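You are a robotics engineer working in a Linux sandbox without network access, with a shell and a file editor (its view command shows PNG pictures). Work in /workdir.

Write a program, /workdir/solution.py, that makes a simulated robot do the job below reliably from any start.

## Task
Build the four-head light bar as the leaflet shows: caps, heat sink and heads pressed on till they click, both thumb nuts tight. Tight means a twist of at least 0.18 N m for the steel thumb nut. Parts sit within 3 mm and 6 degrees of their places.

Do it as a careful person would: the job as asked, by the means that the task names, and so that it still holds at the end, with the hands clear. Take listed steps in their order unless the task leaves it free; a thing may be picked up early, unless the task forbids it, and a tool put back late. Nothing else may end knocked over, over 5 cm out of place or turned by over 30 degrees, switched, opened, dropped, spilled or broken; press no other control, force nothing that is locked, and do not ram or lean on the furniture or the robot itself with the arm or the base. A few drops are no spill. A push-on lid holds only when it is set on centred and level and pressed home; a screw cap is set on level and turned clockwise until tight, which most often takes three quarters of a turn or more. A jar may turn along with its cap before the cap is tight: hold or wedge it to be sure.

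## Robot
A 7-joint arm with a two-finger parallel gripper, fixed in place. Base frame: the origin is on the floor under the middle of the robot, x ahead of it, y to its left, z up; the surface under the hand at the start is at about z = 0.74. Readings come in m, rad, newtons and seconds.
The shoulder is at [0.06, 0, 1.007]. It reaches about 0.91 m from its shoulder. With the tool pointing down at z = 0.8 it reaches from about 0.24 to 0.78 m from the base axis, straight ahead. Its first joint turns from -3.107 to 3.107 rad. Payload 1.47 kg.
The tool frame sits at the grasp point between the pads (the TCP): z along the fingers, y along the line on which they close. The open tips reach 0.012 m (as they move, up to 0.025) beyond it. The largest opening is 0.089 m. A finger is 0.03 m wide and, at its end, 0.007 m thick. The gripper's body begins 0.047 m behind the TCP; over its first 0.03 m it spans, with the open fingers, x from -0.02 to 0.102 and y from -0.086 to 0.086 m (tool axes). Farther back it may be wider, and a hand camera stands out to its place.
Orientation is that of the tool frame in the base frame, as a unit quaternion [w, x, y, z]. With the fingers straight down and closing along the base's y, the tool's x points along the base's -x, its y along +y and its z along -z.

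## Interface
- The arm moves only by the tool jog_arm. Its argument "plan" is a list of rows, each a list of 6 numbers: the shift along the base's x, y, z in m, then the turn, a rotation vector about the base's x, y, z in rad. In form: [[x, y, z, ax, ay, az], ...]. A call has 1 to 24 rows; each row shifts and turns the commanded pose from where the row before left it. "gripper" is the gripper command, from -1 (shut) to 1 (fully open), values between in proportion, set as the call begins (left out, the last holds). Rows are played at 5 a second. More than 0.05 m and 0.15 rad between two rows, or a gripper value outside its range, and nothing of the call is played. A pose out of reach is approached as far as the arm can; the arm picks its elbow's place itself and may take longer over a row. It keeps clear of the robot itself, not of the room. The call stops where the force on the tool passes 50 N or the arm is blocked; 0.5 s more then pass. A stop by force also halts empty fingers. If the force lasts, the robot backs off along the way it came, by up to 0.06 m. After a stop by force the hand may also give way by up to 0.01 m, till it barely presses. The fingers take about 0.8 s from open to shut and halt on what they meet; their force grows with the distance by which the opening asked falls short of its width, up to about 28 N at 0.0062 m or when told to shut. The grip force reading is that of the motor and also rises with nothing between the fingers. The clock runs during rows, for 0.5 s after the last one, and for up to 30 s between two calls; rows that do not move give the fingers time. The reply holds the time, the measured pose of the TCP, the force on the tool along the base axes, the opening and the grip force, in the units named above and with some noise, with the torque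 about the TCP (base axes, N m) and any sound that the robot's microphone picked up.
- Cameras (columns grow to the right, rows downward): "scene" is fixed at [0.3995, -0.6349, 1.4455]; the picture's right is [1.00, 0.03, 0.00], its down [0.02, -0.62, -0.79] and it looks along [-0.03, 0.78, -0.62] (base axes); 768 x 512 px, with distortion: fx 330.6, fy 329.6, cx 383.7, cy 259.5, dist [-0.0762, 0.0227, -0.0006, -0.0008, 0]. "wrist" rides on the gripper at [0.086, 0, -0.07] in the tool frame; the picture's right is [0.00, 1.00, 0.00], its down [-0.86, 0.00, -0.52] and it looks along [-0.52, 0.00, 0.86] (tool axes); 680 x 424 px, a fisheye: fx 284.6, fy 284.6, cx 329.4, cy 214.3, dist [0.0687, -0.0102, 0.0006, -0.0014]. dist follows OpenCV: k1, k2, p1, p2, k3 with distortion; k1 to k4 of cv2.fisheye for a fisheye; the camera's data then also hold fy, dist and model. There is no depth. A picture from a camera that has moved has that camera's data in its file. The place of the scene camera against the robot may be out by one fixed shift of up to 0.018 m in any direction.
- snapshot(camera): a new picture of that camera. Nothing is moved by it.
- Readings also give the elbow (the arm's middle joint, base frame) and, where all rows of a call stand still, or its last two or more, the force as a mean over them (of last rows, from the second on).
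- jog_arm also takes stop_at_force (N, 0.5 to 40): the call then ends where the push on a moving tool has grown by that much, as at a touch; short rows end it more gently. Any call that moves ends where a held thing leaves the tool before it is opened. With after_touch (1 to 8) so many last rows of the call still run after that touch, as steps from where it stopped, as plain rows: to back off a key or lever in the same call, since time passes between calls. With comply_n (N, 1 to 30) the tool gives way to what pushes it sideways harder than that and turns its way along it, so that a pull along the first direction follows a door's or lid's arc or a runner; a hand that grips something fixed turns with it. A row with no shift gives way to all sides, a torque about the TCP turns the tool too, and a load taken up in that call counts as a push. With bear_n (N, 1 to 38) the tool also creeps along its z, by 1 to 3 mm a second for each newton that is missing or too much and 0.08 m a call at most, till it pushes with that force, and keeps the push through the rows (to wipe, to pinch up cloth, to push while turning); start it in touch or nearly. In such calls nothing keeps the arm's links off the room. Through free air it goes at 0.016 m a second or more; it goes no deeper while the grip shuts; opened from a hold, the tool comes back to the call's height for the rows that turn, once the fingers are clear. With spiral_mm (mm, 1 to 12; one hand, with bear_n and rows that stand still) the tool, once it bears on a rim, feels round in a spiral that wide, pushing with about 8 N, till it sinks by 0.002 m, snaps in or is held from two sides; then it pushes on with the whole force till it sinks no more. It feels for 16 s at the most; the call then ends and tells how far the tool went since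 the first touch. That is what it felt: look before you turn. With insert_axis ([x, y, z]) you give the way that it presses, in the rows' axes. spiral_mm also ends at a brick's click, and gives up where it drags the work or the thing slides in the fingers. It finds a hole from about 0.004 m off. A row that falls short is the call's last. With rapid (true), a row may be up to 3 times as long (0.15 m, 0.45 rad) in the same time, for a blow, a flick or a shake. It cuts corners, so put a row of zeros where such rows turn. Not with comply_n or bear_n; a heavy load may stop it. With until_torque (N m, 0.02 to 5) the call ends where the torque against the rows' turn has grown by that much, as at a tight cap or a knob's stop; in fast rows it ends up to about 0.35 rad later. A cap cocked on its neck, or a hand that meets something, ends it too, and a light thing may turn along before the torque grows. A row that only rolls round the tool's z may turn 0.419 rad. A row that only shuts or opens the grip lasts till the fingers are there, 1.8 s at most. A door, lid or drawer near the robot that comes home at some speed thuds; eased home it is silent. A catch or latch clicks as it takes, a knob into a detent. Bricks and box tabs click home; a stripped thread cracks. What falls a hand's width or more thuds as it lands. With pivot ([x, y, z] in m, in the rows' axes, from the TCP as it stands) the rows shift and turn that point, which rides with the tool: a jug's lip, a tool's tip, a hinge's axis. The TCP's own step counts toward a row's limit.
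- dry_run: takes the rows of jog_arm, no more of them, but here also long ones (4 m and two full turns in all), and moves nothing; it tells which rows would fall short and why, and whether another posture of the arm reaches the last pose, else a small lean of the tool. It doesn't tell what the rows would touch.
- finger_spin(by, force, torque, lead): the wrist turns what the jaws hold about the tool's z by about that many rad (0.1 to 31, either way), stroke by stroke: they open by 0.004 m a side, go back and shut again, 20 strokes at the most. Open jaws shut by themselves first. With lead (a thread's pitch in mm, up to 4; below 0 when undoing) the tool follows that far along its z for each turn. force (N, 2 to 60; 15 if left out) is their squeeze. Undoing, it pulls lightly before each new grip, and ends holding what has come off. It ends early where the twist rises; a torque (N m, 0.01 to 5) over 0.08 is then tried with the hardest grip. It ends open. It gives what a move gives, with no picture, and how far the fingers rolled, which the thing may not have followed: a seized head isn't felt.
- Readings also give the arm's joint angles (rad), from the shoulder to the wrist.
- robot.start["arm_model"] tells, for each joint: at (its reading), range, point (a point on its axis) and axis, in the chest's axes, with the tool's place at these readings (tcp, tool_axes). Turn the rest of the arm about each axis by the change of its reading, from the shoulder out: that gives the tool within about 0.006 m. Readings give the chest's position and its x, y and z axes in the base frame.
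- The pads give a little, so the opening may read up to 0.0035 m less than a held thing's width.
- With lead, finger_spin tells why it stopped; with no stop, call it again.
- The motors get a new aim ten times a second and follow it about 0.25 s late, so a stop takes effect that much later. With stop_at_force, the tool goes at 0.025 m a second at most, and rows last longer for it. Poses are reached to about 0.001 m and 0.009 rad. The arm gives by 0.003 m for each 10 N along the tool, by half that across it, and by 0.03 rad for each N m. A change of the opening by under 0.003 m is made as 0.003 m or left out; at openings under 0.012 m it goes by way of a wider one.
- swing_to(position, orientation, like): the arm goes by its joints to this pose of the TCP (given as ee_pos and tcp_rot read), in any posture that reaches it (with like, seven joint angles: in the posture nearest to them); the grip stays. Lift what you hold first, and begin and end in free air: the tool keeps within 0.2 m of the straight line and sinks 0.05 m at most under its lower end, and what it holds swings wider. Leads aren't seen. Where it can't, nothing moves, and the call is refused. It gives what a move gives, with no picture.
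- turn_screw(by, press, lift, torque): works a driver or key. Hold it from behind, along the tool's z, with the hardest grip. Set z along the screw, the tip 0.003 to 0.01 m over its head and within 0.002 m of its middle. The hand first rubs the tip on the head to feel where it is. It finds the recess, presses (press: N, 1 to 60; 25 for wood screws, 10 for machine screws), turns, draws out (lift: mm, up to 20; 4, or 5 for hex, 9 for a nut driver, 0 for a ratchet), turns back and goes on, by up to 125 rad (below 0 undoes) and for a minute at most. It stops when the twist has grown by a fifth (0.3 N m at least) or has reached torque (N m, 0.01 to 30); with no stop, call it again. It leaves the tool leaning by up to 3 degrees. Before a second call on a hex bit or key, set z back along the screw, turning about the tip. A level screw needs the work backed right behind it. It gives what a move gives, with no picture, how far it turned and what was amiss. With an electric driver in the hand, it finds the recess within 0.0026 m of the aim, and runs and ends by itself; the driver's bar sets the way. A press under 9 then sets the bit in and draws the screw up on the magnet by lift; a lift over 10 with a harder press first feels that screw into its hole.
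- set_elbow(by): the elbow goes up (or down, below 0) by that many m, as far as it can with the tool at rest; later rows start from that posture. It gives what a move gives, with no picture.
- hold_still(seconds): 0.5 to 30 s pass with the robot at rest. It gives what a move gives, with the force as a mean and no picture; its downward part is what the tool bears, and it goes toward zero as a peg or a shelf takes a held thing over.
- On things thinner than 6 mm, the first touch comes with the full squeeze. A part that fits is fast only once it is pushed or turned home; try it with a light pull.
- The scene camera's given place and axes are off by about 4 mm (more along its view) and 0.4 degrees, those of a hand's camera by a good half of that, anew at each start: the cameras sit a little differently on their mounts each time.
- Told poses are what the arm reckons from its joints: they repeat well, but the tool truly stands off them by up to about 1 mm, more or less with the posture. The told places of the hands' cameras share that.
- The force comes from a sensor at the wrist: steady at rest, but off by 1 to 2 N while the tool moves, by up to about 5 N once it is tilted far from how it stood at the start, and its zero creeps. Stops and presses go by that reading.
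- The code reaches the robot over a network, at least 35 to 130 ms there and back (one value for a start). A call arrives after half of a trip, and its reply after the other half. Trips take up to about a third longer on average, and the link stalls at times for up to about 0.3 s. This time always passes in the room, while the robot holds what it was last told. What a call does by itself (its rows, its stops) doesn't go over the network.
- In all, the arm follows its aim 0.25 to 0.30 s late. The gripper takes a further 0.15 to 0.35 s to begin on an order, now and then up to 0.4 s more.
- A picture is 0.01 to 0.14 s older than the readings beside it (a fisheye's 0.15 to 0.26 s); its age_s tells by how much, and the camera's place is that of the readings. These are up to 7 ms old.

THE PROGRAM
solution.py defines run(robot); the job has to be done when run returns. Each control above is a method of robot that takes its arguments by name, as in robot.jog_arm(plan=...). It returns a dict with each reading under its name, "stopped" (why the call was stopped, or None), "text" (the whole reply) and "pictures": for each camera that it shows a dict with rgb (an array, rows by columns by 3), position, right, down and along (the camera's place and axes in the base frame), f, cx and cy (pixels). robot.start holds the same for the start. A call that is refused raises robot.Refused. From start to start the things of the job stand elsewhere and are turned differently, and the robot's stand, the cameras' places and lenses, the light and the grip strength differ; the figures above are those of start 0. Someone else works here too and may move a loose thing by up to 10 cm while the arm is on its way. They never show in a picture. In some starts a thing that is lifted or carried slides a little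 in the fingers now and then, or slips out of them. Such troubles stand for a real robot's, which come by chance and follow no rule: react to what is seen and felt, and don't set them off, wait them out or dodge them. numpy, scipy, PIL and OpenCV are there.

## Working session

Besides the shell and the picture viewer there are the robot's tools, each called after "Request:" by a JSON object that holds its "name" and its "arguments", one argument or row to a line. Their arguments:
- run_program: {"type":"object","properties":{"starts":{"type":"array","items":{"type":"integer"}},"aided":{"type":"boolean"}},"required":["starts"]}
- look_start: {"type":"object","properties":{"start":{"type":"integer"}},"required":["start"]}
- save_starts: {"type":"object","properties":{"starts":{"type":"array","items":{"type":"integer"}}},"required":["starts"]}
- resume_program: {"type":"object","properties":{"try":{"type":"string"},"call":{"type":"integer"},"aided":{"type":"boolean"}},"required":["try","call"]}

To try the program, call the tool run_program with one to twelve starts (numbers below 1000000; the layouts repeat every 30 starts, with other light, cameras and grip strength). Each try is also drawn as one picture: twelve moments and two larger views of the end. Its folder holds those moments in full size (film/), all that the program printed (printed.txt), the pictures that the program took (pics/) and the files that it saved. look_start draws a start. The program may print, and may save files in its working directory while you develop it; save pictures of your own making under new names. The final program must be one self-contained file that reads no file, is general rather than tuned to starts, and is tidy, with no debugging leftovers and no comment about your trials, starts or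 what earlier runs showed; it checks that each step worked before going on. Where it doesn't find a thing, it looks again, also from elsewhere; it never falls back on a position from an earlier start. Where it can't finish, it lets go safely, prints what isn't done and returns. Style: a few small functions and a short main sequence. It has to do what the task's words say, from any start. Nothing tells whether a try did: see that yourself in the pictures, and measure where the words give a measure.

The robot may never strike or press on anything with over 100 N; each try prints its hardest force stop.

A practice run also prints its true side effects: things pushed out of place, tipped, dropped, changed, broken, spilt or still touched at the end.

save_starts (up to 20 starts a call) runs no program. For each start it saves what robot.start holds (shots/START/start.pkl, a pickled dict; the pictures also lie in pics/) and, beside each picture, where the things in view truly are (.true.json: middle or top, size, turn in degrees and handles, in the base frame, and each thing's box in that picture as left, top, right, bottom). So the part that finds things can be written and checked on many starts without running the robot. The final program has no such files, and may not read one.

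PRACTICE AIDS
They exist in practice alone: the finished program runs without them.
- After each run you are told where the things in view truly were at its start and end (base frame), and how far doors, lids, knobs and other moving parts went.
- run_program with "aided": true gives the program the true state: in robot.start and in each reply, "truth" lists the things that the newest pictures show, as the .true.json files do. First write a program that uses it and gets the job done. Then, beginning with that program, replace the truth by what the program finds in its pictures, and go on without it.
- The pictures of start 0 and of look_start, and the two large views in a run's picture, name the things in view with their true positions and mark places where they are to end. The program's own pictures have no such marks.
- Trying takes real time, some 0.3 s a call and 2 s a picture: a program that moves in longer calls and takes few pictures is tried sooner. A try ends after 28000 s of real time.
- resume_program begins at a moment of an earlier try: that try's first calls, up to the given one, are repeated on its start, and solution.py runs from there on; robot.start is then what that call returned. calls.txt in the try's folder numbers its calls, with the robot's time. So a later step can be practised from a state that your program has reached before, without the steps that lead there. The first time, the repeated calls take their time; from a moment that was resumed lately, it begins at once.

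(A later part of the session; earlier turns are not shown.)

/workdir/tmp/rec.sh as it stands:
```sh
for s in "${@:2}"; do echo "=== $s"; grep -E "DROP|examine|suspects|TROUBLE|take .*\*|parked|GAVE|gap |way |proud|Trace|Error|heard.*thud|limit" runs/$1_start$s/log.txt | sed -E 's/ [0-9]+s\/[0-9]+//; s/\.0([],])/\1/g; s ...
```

```bash
cd /workdir; for s in 212 214 215; do echo == $s; grep -vE "short|stock" runs/023_start$s/log.txt | sed -E 's/ [0-9]+s\/[0-9]+//; s/, /,/g' | cut -c1-190; done; for s in 212 214 215; do for c in $(grep " drag " runs/023_start$s/log.txt | cut -d' ' -f1 | tr -d '#'); do awk -v a=$((c-3)) -v b=$((c+7)) '{n=substr($1,2)+0} n>=a && n<=b' runs/023_start$s/calls.log | grep jog | sed -E 's/ J\[[^]]*\]//; s/, /,/g' | cut -c1-190; echo; done; done | head -60
```

```text
== 212
#93 suspects sleeve [(0.9,[-1.0,-108.0,9.0]),(0.4,[-180.0,9.0,94.0]),(0.39,[186.0,36.0,94.0]),(0.38,[206.0,42.0,95.0])]
#102 examine sleeve [-1.0,-108.0,10.0] [(0.91,[-1.0,-109.0,8.0],90,True)] 
#102 === checkpoint 0
#102 take board [-485.48,111.15,0.0,-2.14,0.0] w 0 play 0 lean 0.8 skew 0 cost 1.45 rest [0.0,0.8,0.04]
#105 hover [0.06,-0.28,0.0] -0.00189 0.782
#111 close [0.01,-0.17,0.0] 0.00144 0.838
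#112 gripped 0 [-0.12,-0.08,0.23]
#113 drag [-0.12,-0.13,-0.0] [0.05,0.66,-4.8]
#119 parked at [-355.11,-10.14,-4.69,-2.15,0.0]
#130 refound None
#139 examine board [-355.0,-10.0,10.0] [(-0.41,[-353.0,15.0,21.0],158,True)] 
#139 TROUBLE the board didn't stay where it was put
#139 TROUBLE no board is to be seen
#208 examine sleeve [-1.0,-109.0,10.0] [(0.9,[-2.0,-108.0,8.0],89,True)] 
#208 take sleeve* [-15.27,-109.88,7.42,1.68,1.56] w 15 play 8 lean -0.45 skew 0 cost 4.34 rest [1.4,1.0,0.03]
#217 gripped 13.9 [0.22,0.52,0.08]
#217 park [295.94,13.91,3.12,-2.17,0.11] [-0.33,0.5,0.77,0.86,-0.51,1.04]
#221 parked at [296.58,14.08,2.27,-2.17,0.11]
#224 refound False
#234 examine sleeve [295.0,15.0,10.0] [(0.93,[296.0,14.0,13.0],1,True),(0.98,[296.0,14.0,14.0],0,False)] 
#234 take board [-467.1,97.67,0.0,-2.14,0.0] w 50 play 7 lean 0.7 skew 0 cost 1.21 rest [0.0,0.7,0.03]
#237 hover [-0.8,0.07,0.0] -0.000311 0.759
#244 close [0.42,-0.98,0.0] -0.00109 0.697
#245 gripped 49.6 [0.21,-0.26,-0.67]
#245 park [-330.0,-10.0,0.0,2.94,0.0] [0.81,0.67,0.77,-0.59,-0.37,-1.01]
#248 parked at [-330.3,-9.69,-0.1,2.95,0.0]
#250 detour -0.0537
#261 refound [-329.65,-9.42,0.0,2.95,0.0]
#261 take board [-329.65,-9.42,0.0,2.95,0.0] w 50 play 7 lean 0 skew 0 cost 0.217 rest [0.0,0.0,0.03]
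#264 hover [-0.08,0.52,0.0] 0.00408 0.622
#269 close [0.41,-0.32,0.0] -0.00172 0.611
#270 gripped 49.6 [0.21,-0.18,-0.59]
#274 slide -1.2 0.364
#276 sunk [-0.43,0.6,54.9,0.0,0.0]
#277   > jog_arm stopped in row 3: it sank and bears again,or is held from two sides {'the tool went since the first touch': [-0.0032,-0.0024,-0.007]}
#277 spiral [1.09,-2.61,47.9,0.02,0.0]
#282 proud board -0.0467 clicks 0
#284 END
== 214
#93 suspects board [(0.67,[-257.0,305.0,6.0]),(0.45,[181.0,6.0,66.0]),(0.3,[-209.0,4.0,90.0]),(0.23,[-82.0,41.0,66.0])]
#102 examine board [-257.0,305.0,10.0] [(0.8,[-257.0,305.0,7.0],2,True),(0.85,[-256.0,305.0,6.0],0,False)] 
#102 === checkpoint 0
#102 take board [-256.48,305.48,0.0,0.04,0.0] w 0 play 0 lean 0.6 skew 0 cost 0.967 rest [0.0,0.6,0.04]
#105 hover [0.4,0.19,0.0] 0.00218 0.685
#110 close [-0.49,-0.14,-0.0] -0.000794 0.561
#111 gripped 0 [-0.02,0.12,-0.14]
#112 drag [-0.17,0.05,-0.0] [0.34,0.18,-6.0]
#118 parked at [-304.57,142.36,-6.2,0.05,0.0]
#129 refound [-305.58,150.27,0.0,0.23,0.0]
#129 take board [-305.58,150.27,0.0,0.23,0.0] w 50 play 7 lean 0 skew 0 cost 0.0301 rest [0.0,0.0,0.03]
#132 hover [0.6,0.36,0.0] -0.000939 0.667
#137 close [-0.18,-0.38,0.0] -0.00143 0.612
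#138 gripped 49.7 [-0.24,0.24,-0.37]
#141 slide -0.403 0.484
#143 sunk [-0.07,0.45,47.99,-0.0,0.0]
#148 proud board -0.567 clicks 0
#150 END
== 215
#39 === checkpoint 0
#39 take board [-350.07,5.77,0.0,-1.07,0.0] w 0 play 0 lean 0.15 skew 0 cost 0.182 rest [0.0,0.15,0.04]
#42 hover [-0.07,-0.25,-0.0] -0.000503 0.716
#47 close [0.84,0.05,-0.0] -0.00927 0.000403
#47 TROUBLE the board is no longer where it was
#47 take board [-349.82,5.7,0.0,-1.07,0.0] w 0 play 0 lean 0.15 skew 0 cost 1.19 rest [0.0,0.15,0.04]
#51 hover [0.0,0.0,0.0] 0 0
#51 TROUBLE the board is no longer where it was
#90 examine board [-435.0,-46.0,10.0] [(0.88,[-435.0,-46.0,7.0],1,True),(0.93,[-435.0,-46.0,6.0],0,False)] 
#90 take board [-435.07,-46.13,0.0,-1.1,0.0] w 0 play 0 lean 0.3 skew 0 cost 1.4 rest [0.0,0.3,0.04]
#93 hover [-0.11,-0.08,-0.0] 6.46e-05 0.812
#98 close [-0.19,-0.36,-0.0] -0.000554 0.72
#99 gripped 0 [-0.0,-0.16,0.23]
#100 drag [0.01,-0.08,-0.0] [-0.11,0.02,-3.6]
#105 parked at [-354.9,-34.78,-3.61,-1.1,0.0]
#116 refound None
#125 examine board [-355.0,-35.0,10.0] [(-0.2,[-400.0,-30.0,8.0],177,True)] 
#125 TROUBLE the board didn't stay where it was put
#155 take board [-429.09,-44.05,0.0,-1.11,0.0] w 0 play 0 lean 0.3 skew 0 cost 1.4 rest [0.0,0.3,0.04]
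#158 hover [-0.35,-0.15,-0.0] 0.00307 0.795
#163 close [-0.24,-0.74,-0.0] -0.00116 0.694
#164 gripped 0 [-0.23,-0.24,-0.05]
#165 drag [0.01,-0.07,-0.0] [0.34,0.38,-3.7]
#170 parked at [-355.47,-34.65,-4.19,-1.11,0.0]
#181 refound None
#190 examine board [-355.0,-35.0,10.0] [(-0.3,[-398.0,-32.0,10.0],176,True)] 
#190 TROUBLE the board didn't stay where it was put
#190 GAVE UP a board could not be fitted
#191 END
#110 200.3 jog_arm 1 [0.0,0.0,0.0,0.0,0.0,0.0] {} -> [0.6415,0.6303,0.7773] F[0.2,0.1,0.2] M[0.01,0.04,0.01] g0.0  {}
#112 201.3 jog_arm 1 [0.0,0.0,0.0,0.0,0.0,0.0] {'gripper': -1.0} -> [0.6415,0.6303,0.7772] F[0.3,0.0,0.2] M[0.01,0.05,0.03] g0.0  {}
#113 204.0 jog_arm 8 [0.0,0.0,-0.008,0.0,0.0,0.0] {'stop_at_force': 3} -> [0.6416,0.6309,0.7724] F[0.5,0.1,1.0] M[0.02,0.05,0.04] g0.0 stopped in row 8: touch {}
#114 204.8 jog_arm 1 [0.0,0.0,0.0,0.0,0.0,0.0] {} -> [0.6416,0.6309,0.7725] F[0.5,0.1,0.7] M[0.0,0.06,0.03] g0.0  {}
#116 210.3 jog_arm 24 [-0.064,-0.0687,0.0,0.0,0.0,0.0] {'stop_at_force': 15} -> [0.5772,0.5614,0.7722] F[0.2,0.1,0.1] M[0.0,0.04,0.01] g0.0  {}
#117 215.4 jog_arm 22 [-0.0573,-0.0614,0.0,0.0,0.0,0.0] {'stop_at_force': 15} -> [0.5203,0.5001,0.7727] F[0.3,0.0,0.2] M[0.0,0.07,0.02] g0.0  {}
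#118 216.2 jog_arm 1 [0.0,0.0,0.0,0.0,0.0,0.0] {} -> [0.5201,0.5002,0.7725] F[0.2,-0.1,0.1] M[0.02,0.05,0.03] g0.0  {}
#120 217.6 jog_arm 1 [0.0,0.0,0.0,0.0,0.0,0.0] {'gripper': -0.82} -> [0.5201,0.5002,0.7725] F[0.1,0.2,0.0] M[-0.01,0.03,-0.01] g0.0079  {}

#109 193.3 jog_arm 1 [0.0,0.0,0.0,0.0,0.0,0.0] {} -> [0.8394,0.3058,0.778] F[-2.2,1.0,-0.5] M[-0.1,-0.31,-0.14] g0.0  {}
#111 194.2 jog_arm 1 [0.0,0.0,0.0,0.0,0.0,0.0] {'gripper': -1.0} -> [0.8394,0.3058,0.778] F[-2.2,0.9,-0.5] M[-0.08,-0.32,-0.13] g0.0  {}
#112 196.8 jog_arm 8 [0.0,0.0,-0.008,0.0,0.0,0.0] {'stop_at_force': 3} -> [0.8397,0.3061,0.772] F[-2.4,0.7,2.1] M[-0.08,-0.28,-0.12] g0.0  {}
#113 197.6 jog_arm 1 [0.0,0.0,0.0,0.0,0.0,0.0] {} -> [0.8397,0.3061,0.772] F[-2.3,1.0,2.1] M[-0.12,-0.29,-0.13] g0.0  {}
#115 203.0 jog_arm 24 [-0.09,0.0263,0.0,0.0,0.0,0.0] {'stop_at_force': 15} -> [0.7514,0.3316,0.7719] F[0.3,0.0,3.3] M[-0.1,-0.39,-0.14] g0.0  {}
#116 207.8 jog_arm 21 [-0.0758,0.0221,0.0,0.0,0.0,0.0] {'stop_at_force': 15} -> [0.6758,0.3539,0.7718] F[-0.3,0.4,3.9] M[-0.1,-0.41,-0.16] g0.0  {}
#117 208.6 jog_arm 1 [0.0,0.0,0.0,0.0,0.0,0.0] {} -> [0.6758,0.3539,0.7718] F[0.1,0.4,4.0] M[-0.11,-0.36,-0.16] g0.0  {}
#119 210.8 jog_arm 1 [0.0,0.0,0.0,0.0,0.0,0.0] {'gripper': -0.82} -> [0.6754,0.3539,0.7722] F[-2.2,1.4,1.5] M[-0.11,-0.33,-0.17] g0.0016  {}

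#97 155.7 jog_arm 1 [0.0,0.0,0.0,0.0,0.0,0.0] {} -> [0.5914,0.5391,0.7772] F[-0.4,0.0,-0.3] M[0.05,-0.05,-0.01] g0.0  {}
#99 156.6 jog_arm 1 [0.0,0.0,0.0,0.0,0.0,0.0] {'gripper': -1.0} -> [0.5914,0.5391,0.7773] F[-0.4,0.1,-0.3] M[0.03,-0.05,-0.01] g0.0  {}
#100 158.9 jog_arm 8 [0.0,0.0,-0.008,0.0,0.0,0.0] {'stop_at_force': 3} -> [0.5914,0.539,0.7737] F[-0.5,-0.3,-0.1] M[0.08,-0.06,-0.01] g0.0 stopped in row 7: touch {}
#101 159.7 jog_arm 1 [0.0,0.0,0.0,0.0,0.0,0.0] {} -> [0.5916,0.5392,0.7738] F[-0.5,-0.2,-0.1] M[0.06,-0.05,-0.02] g0.0  {}
#103 164.6 jog_arm 21 [0.0113,-0.08,0.0,0.0,0.0,0.0] {'stop_at_force': 15} -> [0.6027,0.4589,0.7736] F[-0.7,0.3,-0.4] M[0.01,-0.09,-0.04] g0.0  {}
#104 165.4 jog_arm 1 [0.0,0.0,0.0,0.0,0.0,0.0] {} -> [0.603,0.4589,0.7737] F[-0.6,0.3,-0.4] M[0.02,-0.08,-0.04] g0.0  {}
#106 166.7 jog_arm 1 [0.0,0.0,0.0,0.0,0.0,0.0] {'gripper': -0.82} -> [0.6029,0.4589,0.7736] F[-0.5,0.1,-0.5] M[0.04,-0.08,-0.03] g0.008  {}
#107 168.5 jog_arm 6 [0.0,0.0,0.1251,0.0,0.0,0.0] {} -> [0.6028,0.4581,0.8987] F[-0.8,-0.3,-0.3] M[0.08,-0.1,-0.02] g0.008  {}

#162 251.7 jog_arm 1 [0.0,0.0,0.0,0.0,0.0,0.0] {} -> [0.5929,0.5329,0.7774] F[-0.6,0.0,-0.1] M[0.05,-0.08,-0.02] g0.0  {}
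#164 252.7 jog_arm 1 [0.0,0.0,0.0,0.0,0.0,0.0] {'gripper': -1.0} -> [0.593,0.5329,0.7775] F[-0.4,0.0,-0.3] M[0.05,-0.06,-0.02] g0.0  {}
#165 254.9 jog_arm 8 [0.0,0.0,-0.008,0.0,0.0,0.0] {'stop_at_force': 3} -> [0.5935,0.5331,0.7738] F[-0.8,-0.4,0.5] M[0.04,-0.06,-0.01] g0.0 stopped in row 7: touch {}
#166 255.7 jog_arm 1 [0.0,0.0,0.0,0.0,0.0,0.0] {} -> [0.5935,0.5331,0.7738] F[-0.4,-0.1,-0.1] M[0.06,-0.08,-0.01] g0.0  {}
#168 260.4 jog_arm 20 [0.0095,-0.0739,0.0,0.0,0.0,0.0] {'stop_at_force': 15} -> [0.6032,0.4592,0.7735] F[-0.3,-0.2,-0.4] M[0.07,-0.06,-0.01] g0.0  {}
#169 261.1 jog_arm 1 [0.0,0.0,0.0,0.0,0.0,0.0] {} -> [0.6031,0.4593,0.7733] F[-0.5,-0.5,-0.2] M[0.12,-0.07,0.0] g0.0  {}
#171 262.7 jog_arm 1 [0.0,0.0,0.0,0.0,0.0,0.0] {'gripper': -0.82} -> [0.6031,0.4593,0.7733] F[-0.1,-0.4,-0.2] M[0.09,-0.03,0.01] g0.008  {}
#172 264.5 jog_arm 6 [0.0,0.0,0.1255,0.0,0.0,0.0] {} -> [0.6027,0.4585,0.8997] F[-0.4,-0.4,-0.1] M[0.1,-0.07,0.0] g0.008  {}
```

```bash
cd /workdir; wc -l src/*; cat tmp/build.sh; cat src/h_work*
```

```text
   95 src/a_geom.py
  179 src/b_view.py
  196 src/c_arm.py
  211 src/d_models.py
  218 src/e_find.py
  212 src/f_stray.py
  310 src/g_plan.py
  468 src/h_work.py
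 1889 total
#!/bin/bash
# build.sh dev [resume_state] | build.sh final
cd /workdir
if [ "$1" = final ]; then cat src/[a-y]_*.py | grep -v '#DEV$' > solution.py
else cat src/[a-y]_*.py tmp/dev.py > solution.py; [ -n "$2" ] && echo "RESUME='$2'" >> solution.py; fi
python -c "import ast;ast.parse(open('/workdir/solution.py').read())"
# ---------------------------------------------------------------- getting about

def above_all(bench, T):
    """T, raised till the hand is over everything but the leaflet."""
    return shifted(T, max(0.0, bench.ceiling - apply(T, bench.body())[:, 2].min()) * UP)


def swing_room(bench, goal):
    """The hand's least headroom on a swing to the goal."""
    arm, relief, body = bench.arm, bench.relief(0.015), bench.body()
    end = arm.posture(goal)
    if end is None:
        raise Trouble("a place is out of reach")
    return min(relief.headroom(apply(arm.forward(joints)[0], body)) for joints in np.linspace(arm.joints, end, 25)[2:-2])


def lift_clear(bench):
    height = above_all(bench, bench.arm.tool)[2, 3] - bench.arm.tcp[2]
    if height > 0.003:
        bench.arm.rise(height)


def travel(bench, goal):
    """Bring the empty hand over the goal, by way of two nearer and higher places if something is between."""
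    arm = bench.arm
    lift_clear(bench)
    over = above_all(bench, goal)
    if swing_room(bench, over) < 0.008:
        note("detour", swing_room(bench, over))  #DEV
        for bearing, distance, z, lean_x, lean_y, roll in [arm.polar(arm.tool), arm.polar(over)]:
            arm.swing_to(arm.from_polar(bearing, min(distance, 0.5), z + 0.05, lean_x, lean_y, roll))
    arm.swing_to(over)


def check_grip(bench):
    if bench.arm.gap < (bench.held.grip.width - 9) * MM:
        thing = bench.carried
        note("slip", rel(bench, thing.pose))  #DEV
        bench.held = None
        bench.loose.append(Thing(thing.kind, thing.pose, astray=True))
        raise Trouble(f"the {thing.kind.name} slipped out")


def carry(bench, goal):
    """Bring the held thing over the goal, low and without haste, so that a fall does it no harm."""
    stopped = bench.arm.through(low_path(bench, goal), 0.024)
    check_grip(bench)
    if stopped and apart(bench.arm.tcp, goal[:3, 3]) > 0.01:
        raise Trouble(f"the arm was stopped on its way: {stopped}")


def approach(arm, goal):
    """Go to a goal near by as exactly as the arm can, feeling for anything in the way. Tells if it got there."""
    if arm.line_to(goal, 0.01, stop_at_force=5):
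        return arm.tcp[2] - goal[2, 3] < 0.0025
    for _ in range(2):
        if apart(arm.tcp, goal[:3, 3]) > 0.0004:
            arm.jog([0.6 * step_between(arm.tool, goal)])
    return True


# ---------------------------------------------------------------- looking round

def locate_bar(arm, view):
    """The bar's pose, and close pictures of it that also show how the camera sits on the hand."""
    bar, share = spot_bar(view)
    for bearing in (0, 0.6, -0.6, 1.2, -1.2):
        if share < 0.5:
            arm.swing_to(arm.from_polar(bearing, 0.5, 1.2, 0, -0.5))
            bar, share = spot_bar(arm.look(MAX_GAP))
    if share < 0.5:
        raise Trouble("the bar is not to be seen")
    views = []
    for quarter in (0, 2, 1):
        arm.swing_to(arm.aimed_at(apply(bar, 0.06 * UP), yaw_of(bar) + quarter * TURN / 4, 0, 0.22))
        views.append(arm.look())
    bar, arm.mount = calibrate(views, bar, arm.mount)
    return bar, views


def viewpoint(arm, spot, distance):
    """A tool pose within reach from which the camera looks down on a spot of the bench."""
    bearing, out = arm.polar(pose(spot))[:2]
    bearing, out, *rest = arm.polar(arm.aimed_at(spot, bearing, np.clip(1.5 * (out - 0.35), 0.1, 0.5), distance))
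    return arm.from_polar(bearing, np.clip(out, 0.32, 0.76), *rest)


def pictures_of(bench, spots, distance):
    views = []
    for spot in spots:
        goal = viewpoint(bench.arm, spot, distance)
        if bench.arm.posture(above_all(bench, goal)) is not None:
            travel(bench, goal)
        views.append(bench.arm.look(MAX_GAP))
    return views


def tour(bench):
    """Pictures of the whole bench, each time from slightly different places."""
    offset = (0, 0.05, -0.05)[bench.surveys % 3]
    bench.surveys += 1
    spots = [(way * (x + offset), y, 0) for y, way in ((-0.13, 1), (0.17, -1)) for x in np.linspace(-0.46, 0.46, 5)]
    return pictures_of(bench, apply(bench.bar, spots), 0.33)


def seated(bench, kind):
    """The part that is due as it would be if it had fallen into one of its free places."""
    seat, places = kind.seat, bench.free_places(kind) if kind is bench.due[0] else []
    return [Thing(kind, bench.bar @ upright(MM * np.array([*place, height]), seat.yaw), astray=True)
            for place in places for height in np.linspace(seat.home, seat.entered, 5)]


def suspects(bench, kind, views):
    """Spots at which a lost part may be, by these pictures and closer ones of the bar."""
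    spots = [(way * x, y, 0.05) for y, way in ((-0.04, 1), (0.08, -1)) for x in (-0.2, -0.07, 0.07, 0.2)]
    views = views[-10:] + pictures_of(bench, apply(bench.bar, spots), 0.22)
    chart = Chart(bench.bar, AREA, 0.004)
    spots = np.array([chart.place(*cell)[:3, 3] for cell in np.argwhere(chart.filled(views, "part", 0.007) > 0.5)])
    explained = Relief(bench.bar, solids_of(t for t in bench.loose if t.kind is not STRIP), 0.008)
    spots = [spot for spot in spots[explained.gaps(spots + MM * UP) > 0] if bench.inland(spot) > 0.008]
    results = search_for(views, kind, bench.bar, bench.things).results(np.array(spots), 100000)
    distinct = []
    for things, count in (([thing for _, thing in results], 4), (seated(bench, kind), 8)):
        for thing in things:
            if len(distinct) < count and all(apart(thing.middle, other) > 0.02 for other in distinct):
                distinct.append(thing.middle)
    note("suspects", kind.name, [(round(float(s), 2), np.round(rel(bench, pose(t.middle))[:3]).tolist()) for s, t in results if any(apart(t.middle, d) < 1e-6 for d in distinct)])  #DEV
    yield from distinct


def close_pictures(bench, kind, spot):
    around = apply(upright(spot, yaw_of(bench.bar)), [(0.07, 0, 0), (-0.05, 0.06, 0), (-0.05, -0.06, 0)])
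    return pictures_of(bench, around, max(0.2, 0.7 * kind.size))


def standing_at(bench, kind, spot, views):
    """The part that these pictures show upright on the bench near this spot, or None."""
    near = [(score, thing) for score, thing in guesses(views, kind, bench.bar, bench.things)
            if apart(thing.middle, spot) < 0.03]
    return max(near, key=lambda guess: guess[0])[1] if near else None


def examine(bench, kind, spot):
    """The ways in which close pictures may show a part at this spot, each with its score."""
    spot = spot + (0.01 - bench.relief(0).headroom([spot])) * UP
    views = close_pictures(bench, kind, spot)
    search = search_for(views, kind, bench.bar, bench.things)
    score, stray = search.results(spot + skin(box(32, 32, 0, 0), 0.002), 20000)[0]
    options = [(score, stray)]
    fallen_in = [thing for thing in seated(bench, kind) if apart(thing.middle, spot) < 0.04]
    if fallen_in:
        ratings = search.ratings(fallen_in)
        options.append((max(0.3, ratings.max() + 0.1), fallen_in[ratings.argmax()]))
    standing = (score < 0.45 or stray.pose[2, 2] > 0.95) and standing_at(bench, kind, spot, views)
    if standing:
        options.append((max(score, 0.7) + 0.05, standing))
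    note("examine", kind.name, np.round(rel(bench, pose(spot))[:3]), [(round(float(s), 2), np.round(rel(bench, pose(t.middle))[:3]).tolist(), round(math.degrees(math.acos(min(1, t.pose[2, 2])))), t.astray) for s, t in options[:1] + sorted(options[1:], key=lambda o: -o[0])[:1]], truth_near(bench, kind, spot))  #DEV
    return options


def failures_at(bench, thing):
    return sum(apart(T[:, 3], thing.middle) < 0.025 for T in bench.failed)


def find(bench, kind, spots):
    """Look closely at these spots till the part shows clearly, and note how it lies. Tells if it did."""
    best, found = 0.25, None
    for spot in spots:
        for score, thing in examine(bench, kind, spot):
            if score - 0.15 * failures_at(bench, thing) > best:
                best, found = score - 0.15 * failures_at(bench, thing), thing
        if best > 0.55:
            break
    if found:
        bench.loose.append(found)
    return bool(found)


def account_for(bench, kind, before, views):
    """Look closer at the parts of a kind that have moved, and search for those that are missing."""
    def among(thing, others):
        return any(other.kind is kind and apart(other.middle, thing.middle) < 0.008 for other in others)

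    standing = [old for old in before if not old.astray]
    moved = [thing for thing in bench.loose if before and thing.kind is kind
             and (failures_at(bench, thing) or not among(thing, standing))]
    bench.loose = [thing for thing in bench.loose if thing not in moved]
    for _ in range(bench.due.count(kind) - sum(thing.kind is kind for thing in bench.loose)):
        hints = [thing for thing in moved + before if not among(thing, bench.loose)]
        if hints and hints[0] in standing and kind is not bench.due[0]:
            bench.loose.append(hints[0])
        else:
            find(bench, kind, itertools.chain((hint.middle for hint in hints), suspects(bench, kind, views)))


def take_stock(bench, views):
    """Find all loose things anew, looking again if one is missing. The larger ones may hide the smaller."""
    before = bench.loose
    scenery = [thing for thing in before if not thing.kind.seat]
    bench.loose = detect(views, bench.bar, bench.fitted + scenery) + scenery
    if len(bench.loose) < len(bench.due) + len(SCENERY):
        note("short", stock(bench))  #DEV
        views = views + tour(bench)
        bench.loose = detect(views, bench.bar, bench.fitted + scenery) + scenery
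    bench.outline = bench_outline(views, bench.bar)
    for kind in sorted(PARTS, key=lambda kind: -kind.size):
        account_for(bench, kind, [thing for thing in before if thing.kind is kind], views)
    note("stock", stock(bench))  #DEV


# ---------------------------------------------------------------- handling

def sight(thing, view):
    """Correct an upright thing's pose by a picture from over it."""
    seen, share = refit(thing, [view], thing.kind.reaches)
    note("hover", (seen.middle - thing.middle) / MM, wrap(yaw_of(seen.pose) - yaw_of(thing.pose)), share)  #DEV
    if share < 0.35:
        raise Trouble(f"the {thing.kind.name} is no longer where it was")
    thing.pose = seen.pose


def check_between_fingers(thing, view):
    seen, share = refit(thing, [view], (4, 2, 2))
    note("close", (seen.middle - thing.middle) / MM, wrap(yaw_of(seen.pose) - yaw_of(thing.pose)), share)  #DEV
    if share < 0.12 or share > 0.45 and apart(seen.middle, thing.middle) > 0.003:
        raise Trouble(f"the {thing.kind.name} is no longer where it was")


def take(bench, grasp):
    """Look at a thing from over it, go down and close the fingers on it."""
    arm, thing, grip = bench.arm, grasp.thing, grasp.grip
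    note("take", thing.kind.name + "*" * thing.astray, rel(bench, thing.pose), "w", grip.width, "play", grip.play, "lean", grasp.lean, "skew", grasp.skew, "cost", grasp.cost, "rest", np.array(resting(grasp)))  #DEV
    travel(bench, grasp.pose)
    if not thing.astray:
        sight(thing, arm.look(MAX_GAP))
    bench.failed.append(grasp.pose)
    arm.line_to(above_all(bench, grasp.pose), gap=min(grip.open_gap, MAX_GAP))
    arm.jog([STILL])
    if not approach(arm, grasp.pose):
        note("way", (arm.tcp - grasp.pose[:3, 3]) / MM); arm.look()  #DEV
        raise Trouble("something is in the hand's way")
    if not thing.astray:
        check_between_fingers(thing, arm.look())
    if thing.astray: arm.look()  #DEV
    arm.set_gap(0)
    if not (-8 if thing.astray else -4.5) < arm.gap / MM - grip.width < 2.5:
        note("gap", arm.gap / MM)  #DEV
        arm.set_gap(min(grip.open_gap, MAX_GAP))
        raise Trouble(f"the fingers didn't get hold of the {thing.kind.name}")
    note("gripped", arm.gap / MM, apply(inverse(grasp.pose), arm.tcp) / MM)  #DEV
    grasp.tool = grasp.tool @ pose(apply(inverse(grasp.pose), arm.tcp) * (1, 0, 1))
    bench.held = grasp
    bench.loose.remove(thing)
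    bench.failed.pop()


def follow_slide(bench):
    """See how far the held thing has slid down in the fingers."""
    view, kind = bench.arm.look(), bench.held.thing.kind
    check_grip(bench)
    taken = bench.arm.tool @ inverse(bench.held.tool)
    fits = [fit([view], kind.look, shifted(taken, -depth * UP), [0, 0, 0.002, 0, 0, 0], (4, 2, 2))
            for depth in np.arange(0, 2 * kind.middle[2] - bench.held.grip.tip * MM, 0.003)]
    share, slide = max((share * (1.25 if T is fits[0][0] else 1), (taken - T)[2, 3]) for T, share in fits)
    note("slide", slide / MM, share)  #DEV
    bench.held.slide = slide if slide > 0.0015 and share > 0.25 else 0.0


def let_go(bench):
    """Open the fingers a little. Gives the thing that they held."""
    thing, grip = bench.carried, bench.held.grip
    bench.arm.set_gap(min((grip.width + 8) * MM, MAX_GAP))
    bench.held = None
    return thing


def leave(bench):
    """Let go of the held thing on the bench, and see where it has come to rest."""
    note("parked at", rel(bench, bench.carried.pose))  #DEV
    was_astray = bench.held.thing.astray
    if was_astray: bench.arm.look()  #DEV
    thing = let_go(bench)
    kind, spot = thing.kind, thing.middle
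    standing = not was_astray and standing_at(bench, kind, spot, close_pictures(bench, kind, spot))
    note("refound", standing and rel(bench, standing.pose))  #DEV
    if standing:
        bench.loose.append(standing)
    elif not find(bench, kind, [spot]):
        raise Trouble(f"the {kind.name} didn't stay where it was put")


def put_down(bench):
    """Set the held thing down on a free part of the bench, or else where it came from."""
    arm, grasp = bench.arm, bench.held
    goal = parking(bench, grasp)
    goal = grasp.pose if goal is None else goal
    note("park", rel(bench, goal @ inverse(grasp.tool)), arm.polar(goal))  #DEV
    carry(bench, goal)
    approach(arm, shifted(goal, 0.008 * UP))
    arm.sink(arm.tcp[2] - goal[2, 3] + 0.006, 4)
    check_grip(bench)
    leave(bench)


def drag(bench):
    """Bear lightly on the thing under the finger tips and draw it to a free part of the bench."""
    arm, shift = bench.arm, dragging(bench, bench.held)
    if shift is not None:
        arm.sink(0.008, 3, step=0.001)
        note("drag", shift, (arm.tcp - bench.held.pose[:3, 3]) / MM); arm.look()  #DEV
        arm.line_to(shifted(arm.tool, shift), 0.005, stop_at_force=15)
        arm.look()  #DEV
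    leave(bench)


def fetch(bench, kind):
    """Take a part of this kind so that it can be fitted, after moving strays and what hinders."""
    for _ in range(8):
        things = [thing for thing in bench.loose if thing.kind is kind]
        if not things:
            raise Trouble(f"no {kind.name} is to be seen")
        grasp = parking_grasp(bench, [t for t in bench.loose if t.astray and t.kind in SMALL_PARTS])
        if not grasp:
            grasp = fitting_grasp(bench, things)
            if grasp:
                return take(bench, grasp)
            grasp = parking_grasp(bench, [thing for thing in things if not thing.astray])
        if not grasp:
            break
        take(bench, grasp)
        (put_down if grasp.grip.width else drag)(bench)
    bench.failed.clear()
    raise Trouble(f"the hand can't get at the {kind.name}")


# ---------------------------------------------------------------- fitting

def insert(bench, place):
    """Lower the held part into its guides, feeling round for them if it lands on their rim."""
    arm, grasp, clicks = bench.arm, bench.held, bench.arm.clicks
    seat = grasp.thing.kind.seat

    def over(clearance, twist=0.0):
        T = seat_pose(bench.bar, grasp, place, seat.rim + clearance + grasp.slide / MM)
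        return T @ upright((0, 0, 0), twist) @ grasp.tool

    def foot():
        return (bench.carried.pose - bench.bar)[2, 3] / MM

    carry(bench, over(20))
    follow_slide(bench)
    for twist in (0, 0.015, -0.015):
        if approach(arm, over(3, twist)):
            arm.sink((foot() - seat.home + 3) * MM, 5)
        note("sunk", rel(bench, bench.carried.pose, place))  #DEV
        check_grip(bench)
        if foot() < seat.rim + 10 and (foot() > seat.entered or grasp.slide and arm.clicks == clicks):
            arm.jog([STILL] * 3, bear_n=6, spiral_mm=4)
            note("spiral", rel(bench, bench.carried.pose, place))  #DEV
        if arm.clicks > clicks:
            return
        if apart(arm.tcp, over(0)[:, 3]) > 0.008:
            break
        if foot() > seat.entered:
            follow_slide(bench)
        if foot() < seat.entered:
            if seat.clicks or foot() > seat.home + 1.5:
                arm.sink((foot() - seat.home + 8) * MM, 19 if seat.clicks else 10, step=0.001)
                note("pushed", rel(bench, bench.carried.pose, place))  #DEV
            return
        arm.rise(max(0.004, (seat.rim + 4 - foot()) * MM), step=0.01)
    raise Trouble(f"the {grasp.thing.kind.name} doesn't go into its place")


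def tighten(arm):
    """Screw the nut down. Tells if it got tight."""
    for _ in range(4):
        reply = arm.read(arm.robot.finger_spin(by=24, force=15, torque=0.3, lead=1))
        if "torque asked for" in (reply["stopped"] or ""):
            return True
    return False


def press_on(arm, thing, force):
    """Press on a fitted part with the finger tips. Gives how far it then stands proud."""
    gap, top = MM * np.array(thing.kind.seat.press)
    goal = pointing_down(apply(thing.pose, (top + tip_depth(gap)) * UP), yaw_of(arm.tool))
    arm.rise(goal[2, 3] + 0.016 - arm.tcp[2], step=0.015)
    arm.set_gap(gap)
    arm.line_to(shifted(goal, 0.014 * UP), 0.02)
    arm.sink(0.018 + force * 0.0003, force)
    return arm.tcp[2] - goal[2, 3]


def install(bench, kind):
    """Fetch a part, fit it at the nearest free place and check that it is home."""
    arm, seat = bench.arm, kind.seat
    fetch(bench, kind)
    place = min(bench.free_places(kind), key=lambda p: apart(p, apply(inverse(bench.bar), arm.tcp) / MM))
    clicks = arm.clicks
    insert(bench, place)
    thing = Thing(kind, seat_pose(bench.bar, bench.held, place, seat.home - seat.thread))
    tight = tighten(arm) if seat.thread else True
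    let_go(bench)
    proud = press_on(arm, thing, 32 if seat.clicks else 4) if arm.clicks == clicks else 0.0
    note("proud", kind.name, proud / MM, "clicks", arm.clicks - clicks)  #DEV
    if not (arm.clicks > clicks if seat.clicks else tight and abs(proud) < 0.0025):
        bench.loose.append(Thing(kind, thing.pose, astray=True))
        raise Trouble(f"the {kind.name} isn't home")
    bench.fitted.append(thing)


def recover(bench):
    """Put down what the hand holds, and look at the bench anew."""
    if bench.held:
        put_down(bench)
    take_stock(bench, tour(bench))


def persist(bench, kind):
    for attempt in range(8):
        try:
            if attempt:
                recover(bench)
            return install(bench, kind)
        except Trouble as trouble:
            print(f"A setback: {trouble}.")
            note("TROUBLE", trouble)  #DEV
    raise Trouble(f"a {kind.name} could not be fitted")


def prepare(robot):
    arm = Arm(robot)
    bar, views = locate_bar(arm, arm.view(robot.start))
    bench = Bench(arm, [Thing(BAR, bar)])
    views += tour(bench)
    bench.fitted[0].pose, arm.mount = calibrate(views, bar, arm.mount)
    take_stock(bench, views)
    return bench


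def withdraw(bench):
    """Let go of what the hand still holds, as low as it gets, and take the hand away."""
    if bench.held:
        try:
            put_down(bench)
        except Trouble:
            if bench.held:
                bench.arm.sink(0.15, 4, step=0.004)
                let_go(bench)
    lift_clear(bench)
    bench.arm.rise(0.04)


def run(robot):
    try:
        bench = prepare(robot)
    except Trouble as trouble:
        print(f"Nothing is done: {trouble}.")
        return
    try:
        for kind in bench.due:
            checkpoint(bench)  #DEV
            persist(bench, kind)
        print("The light bar is built.")
    except Trouble as trouble:
        print(f"Stopped: {trouble}. Not fitted:", ", ".join(kind.name for kind in bench.due))
    withdraw(bench)
```

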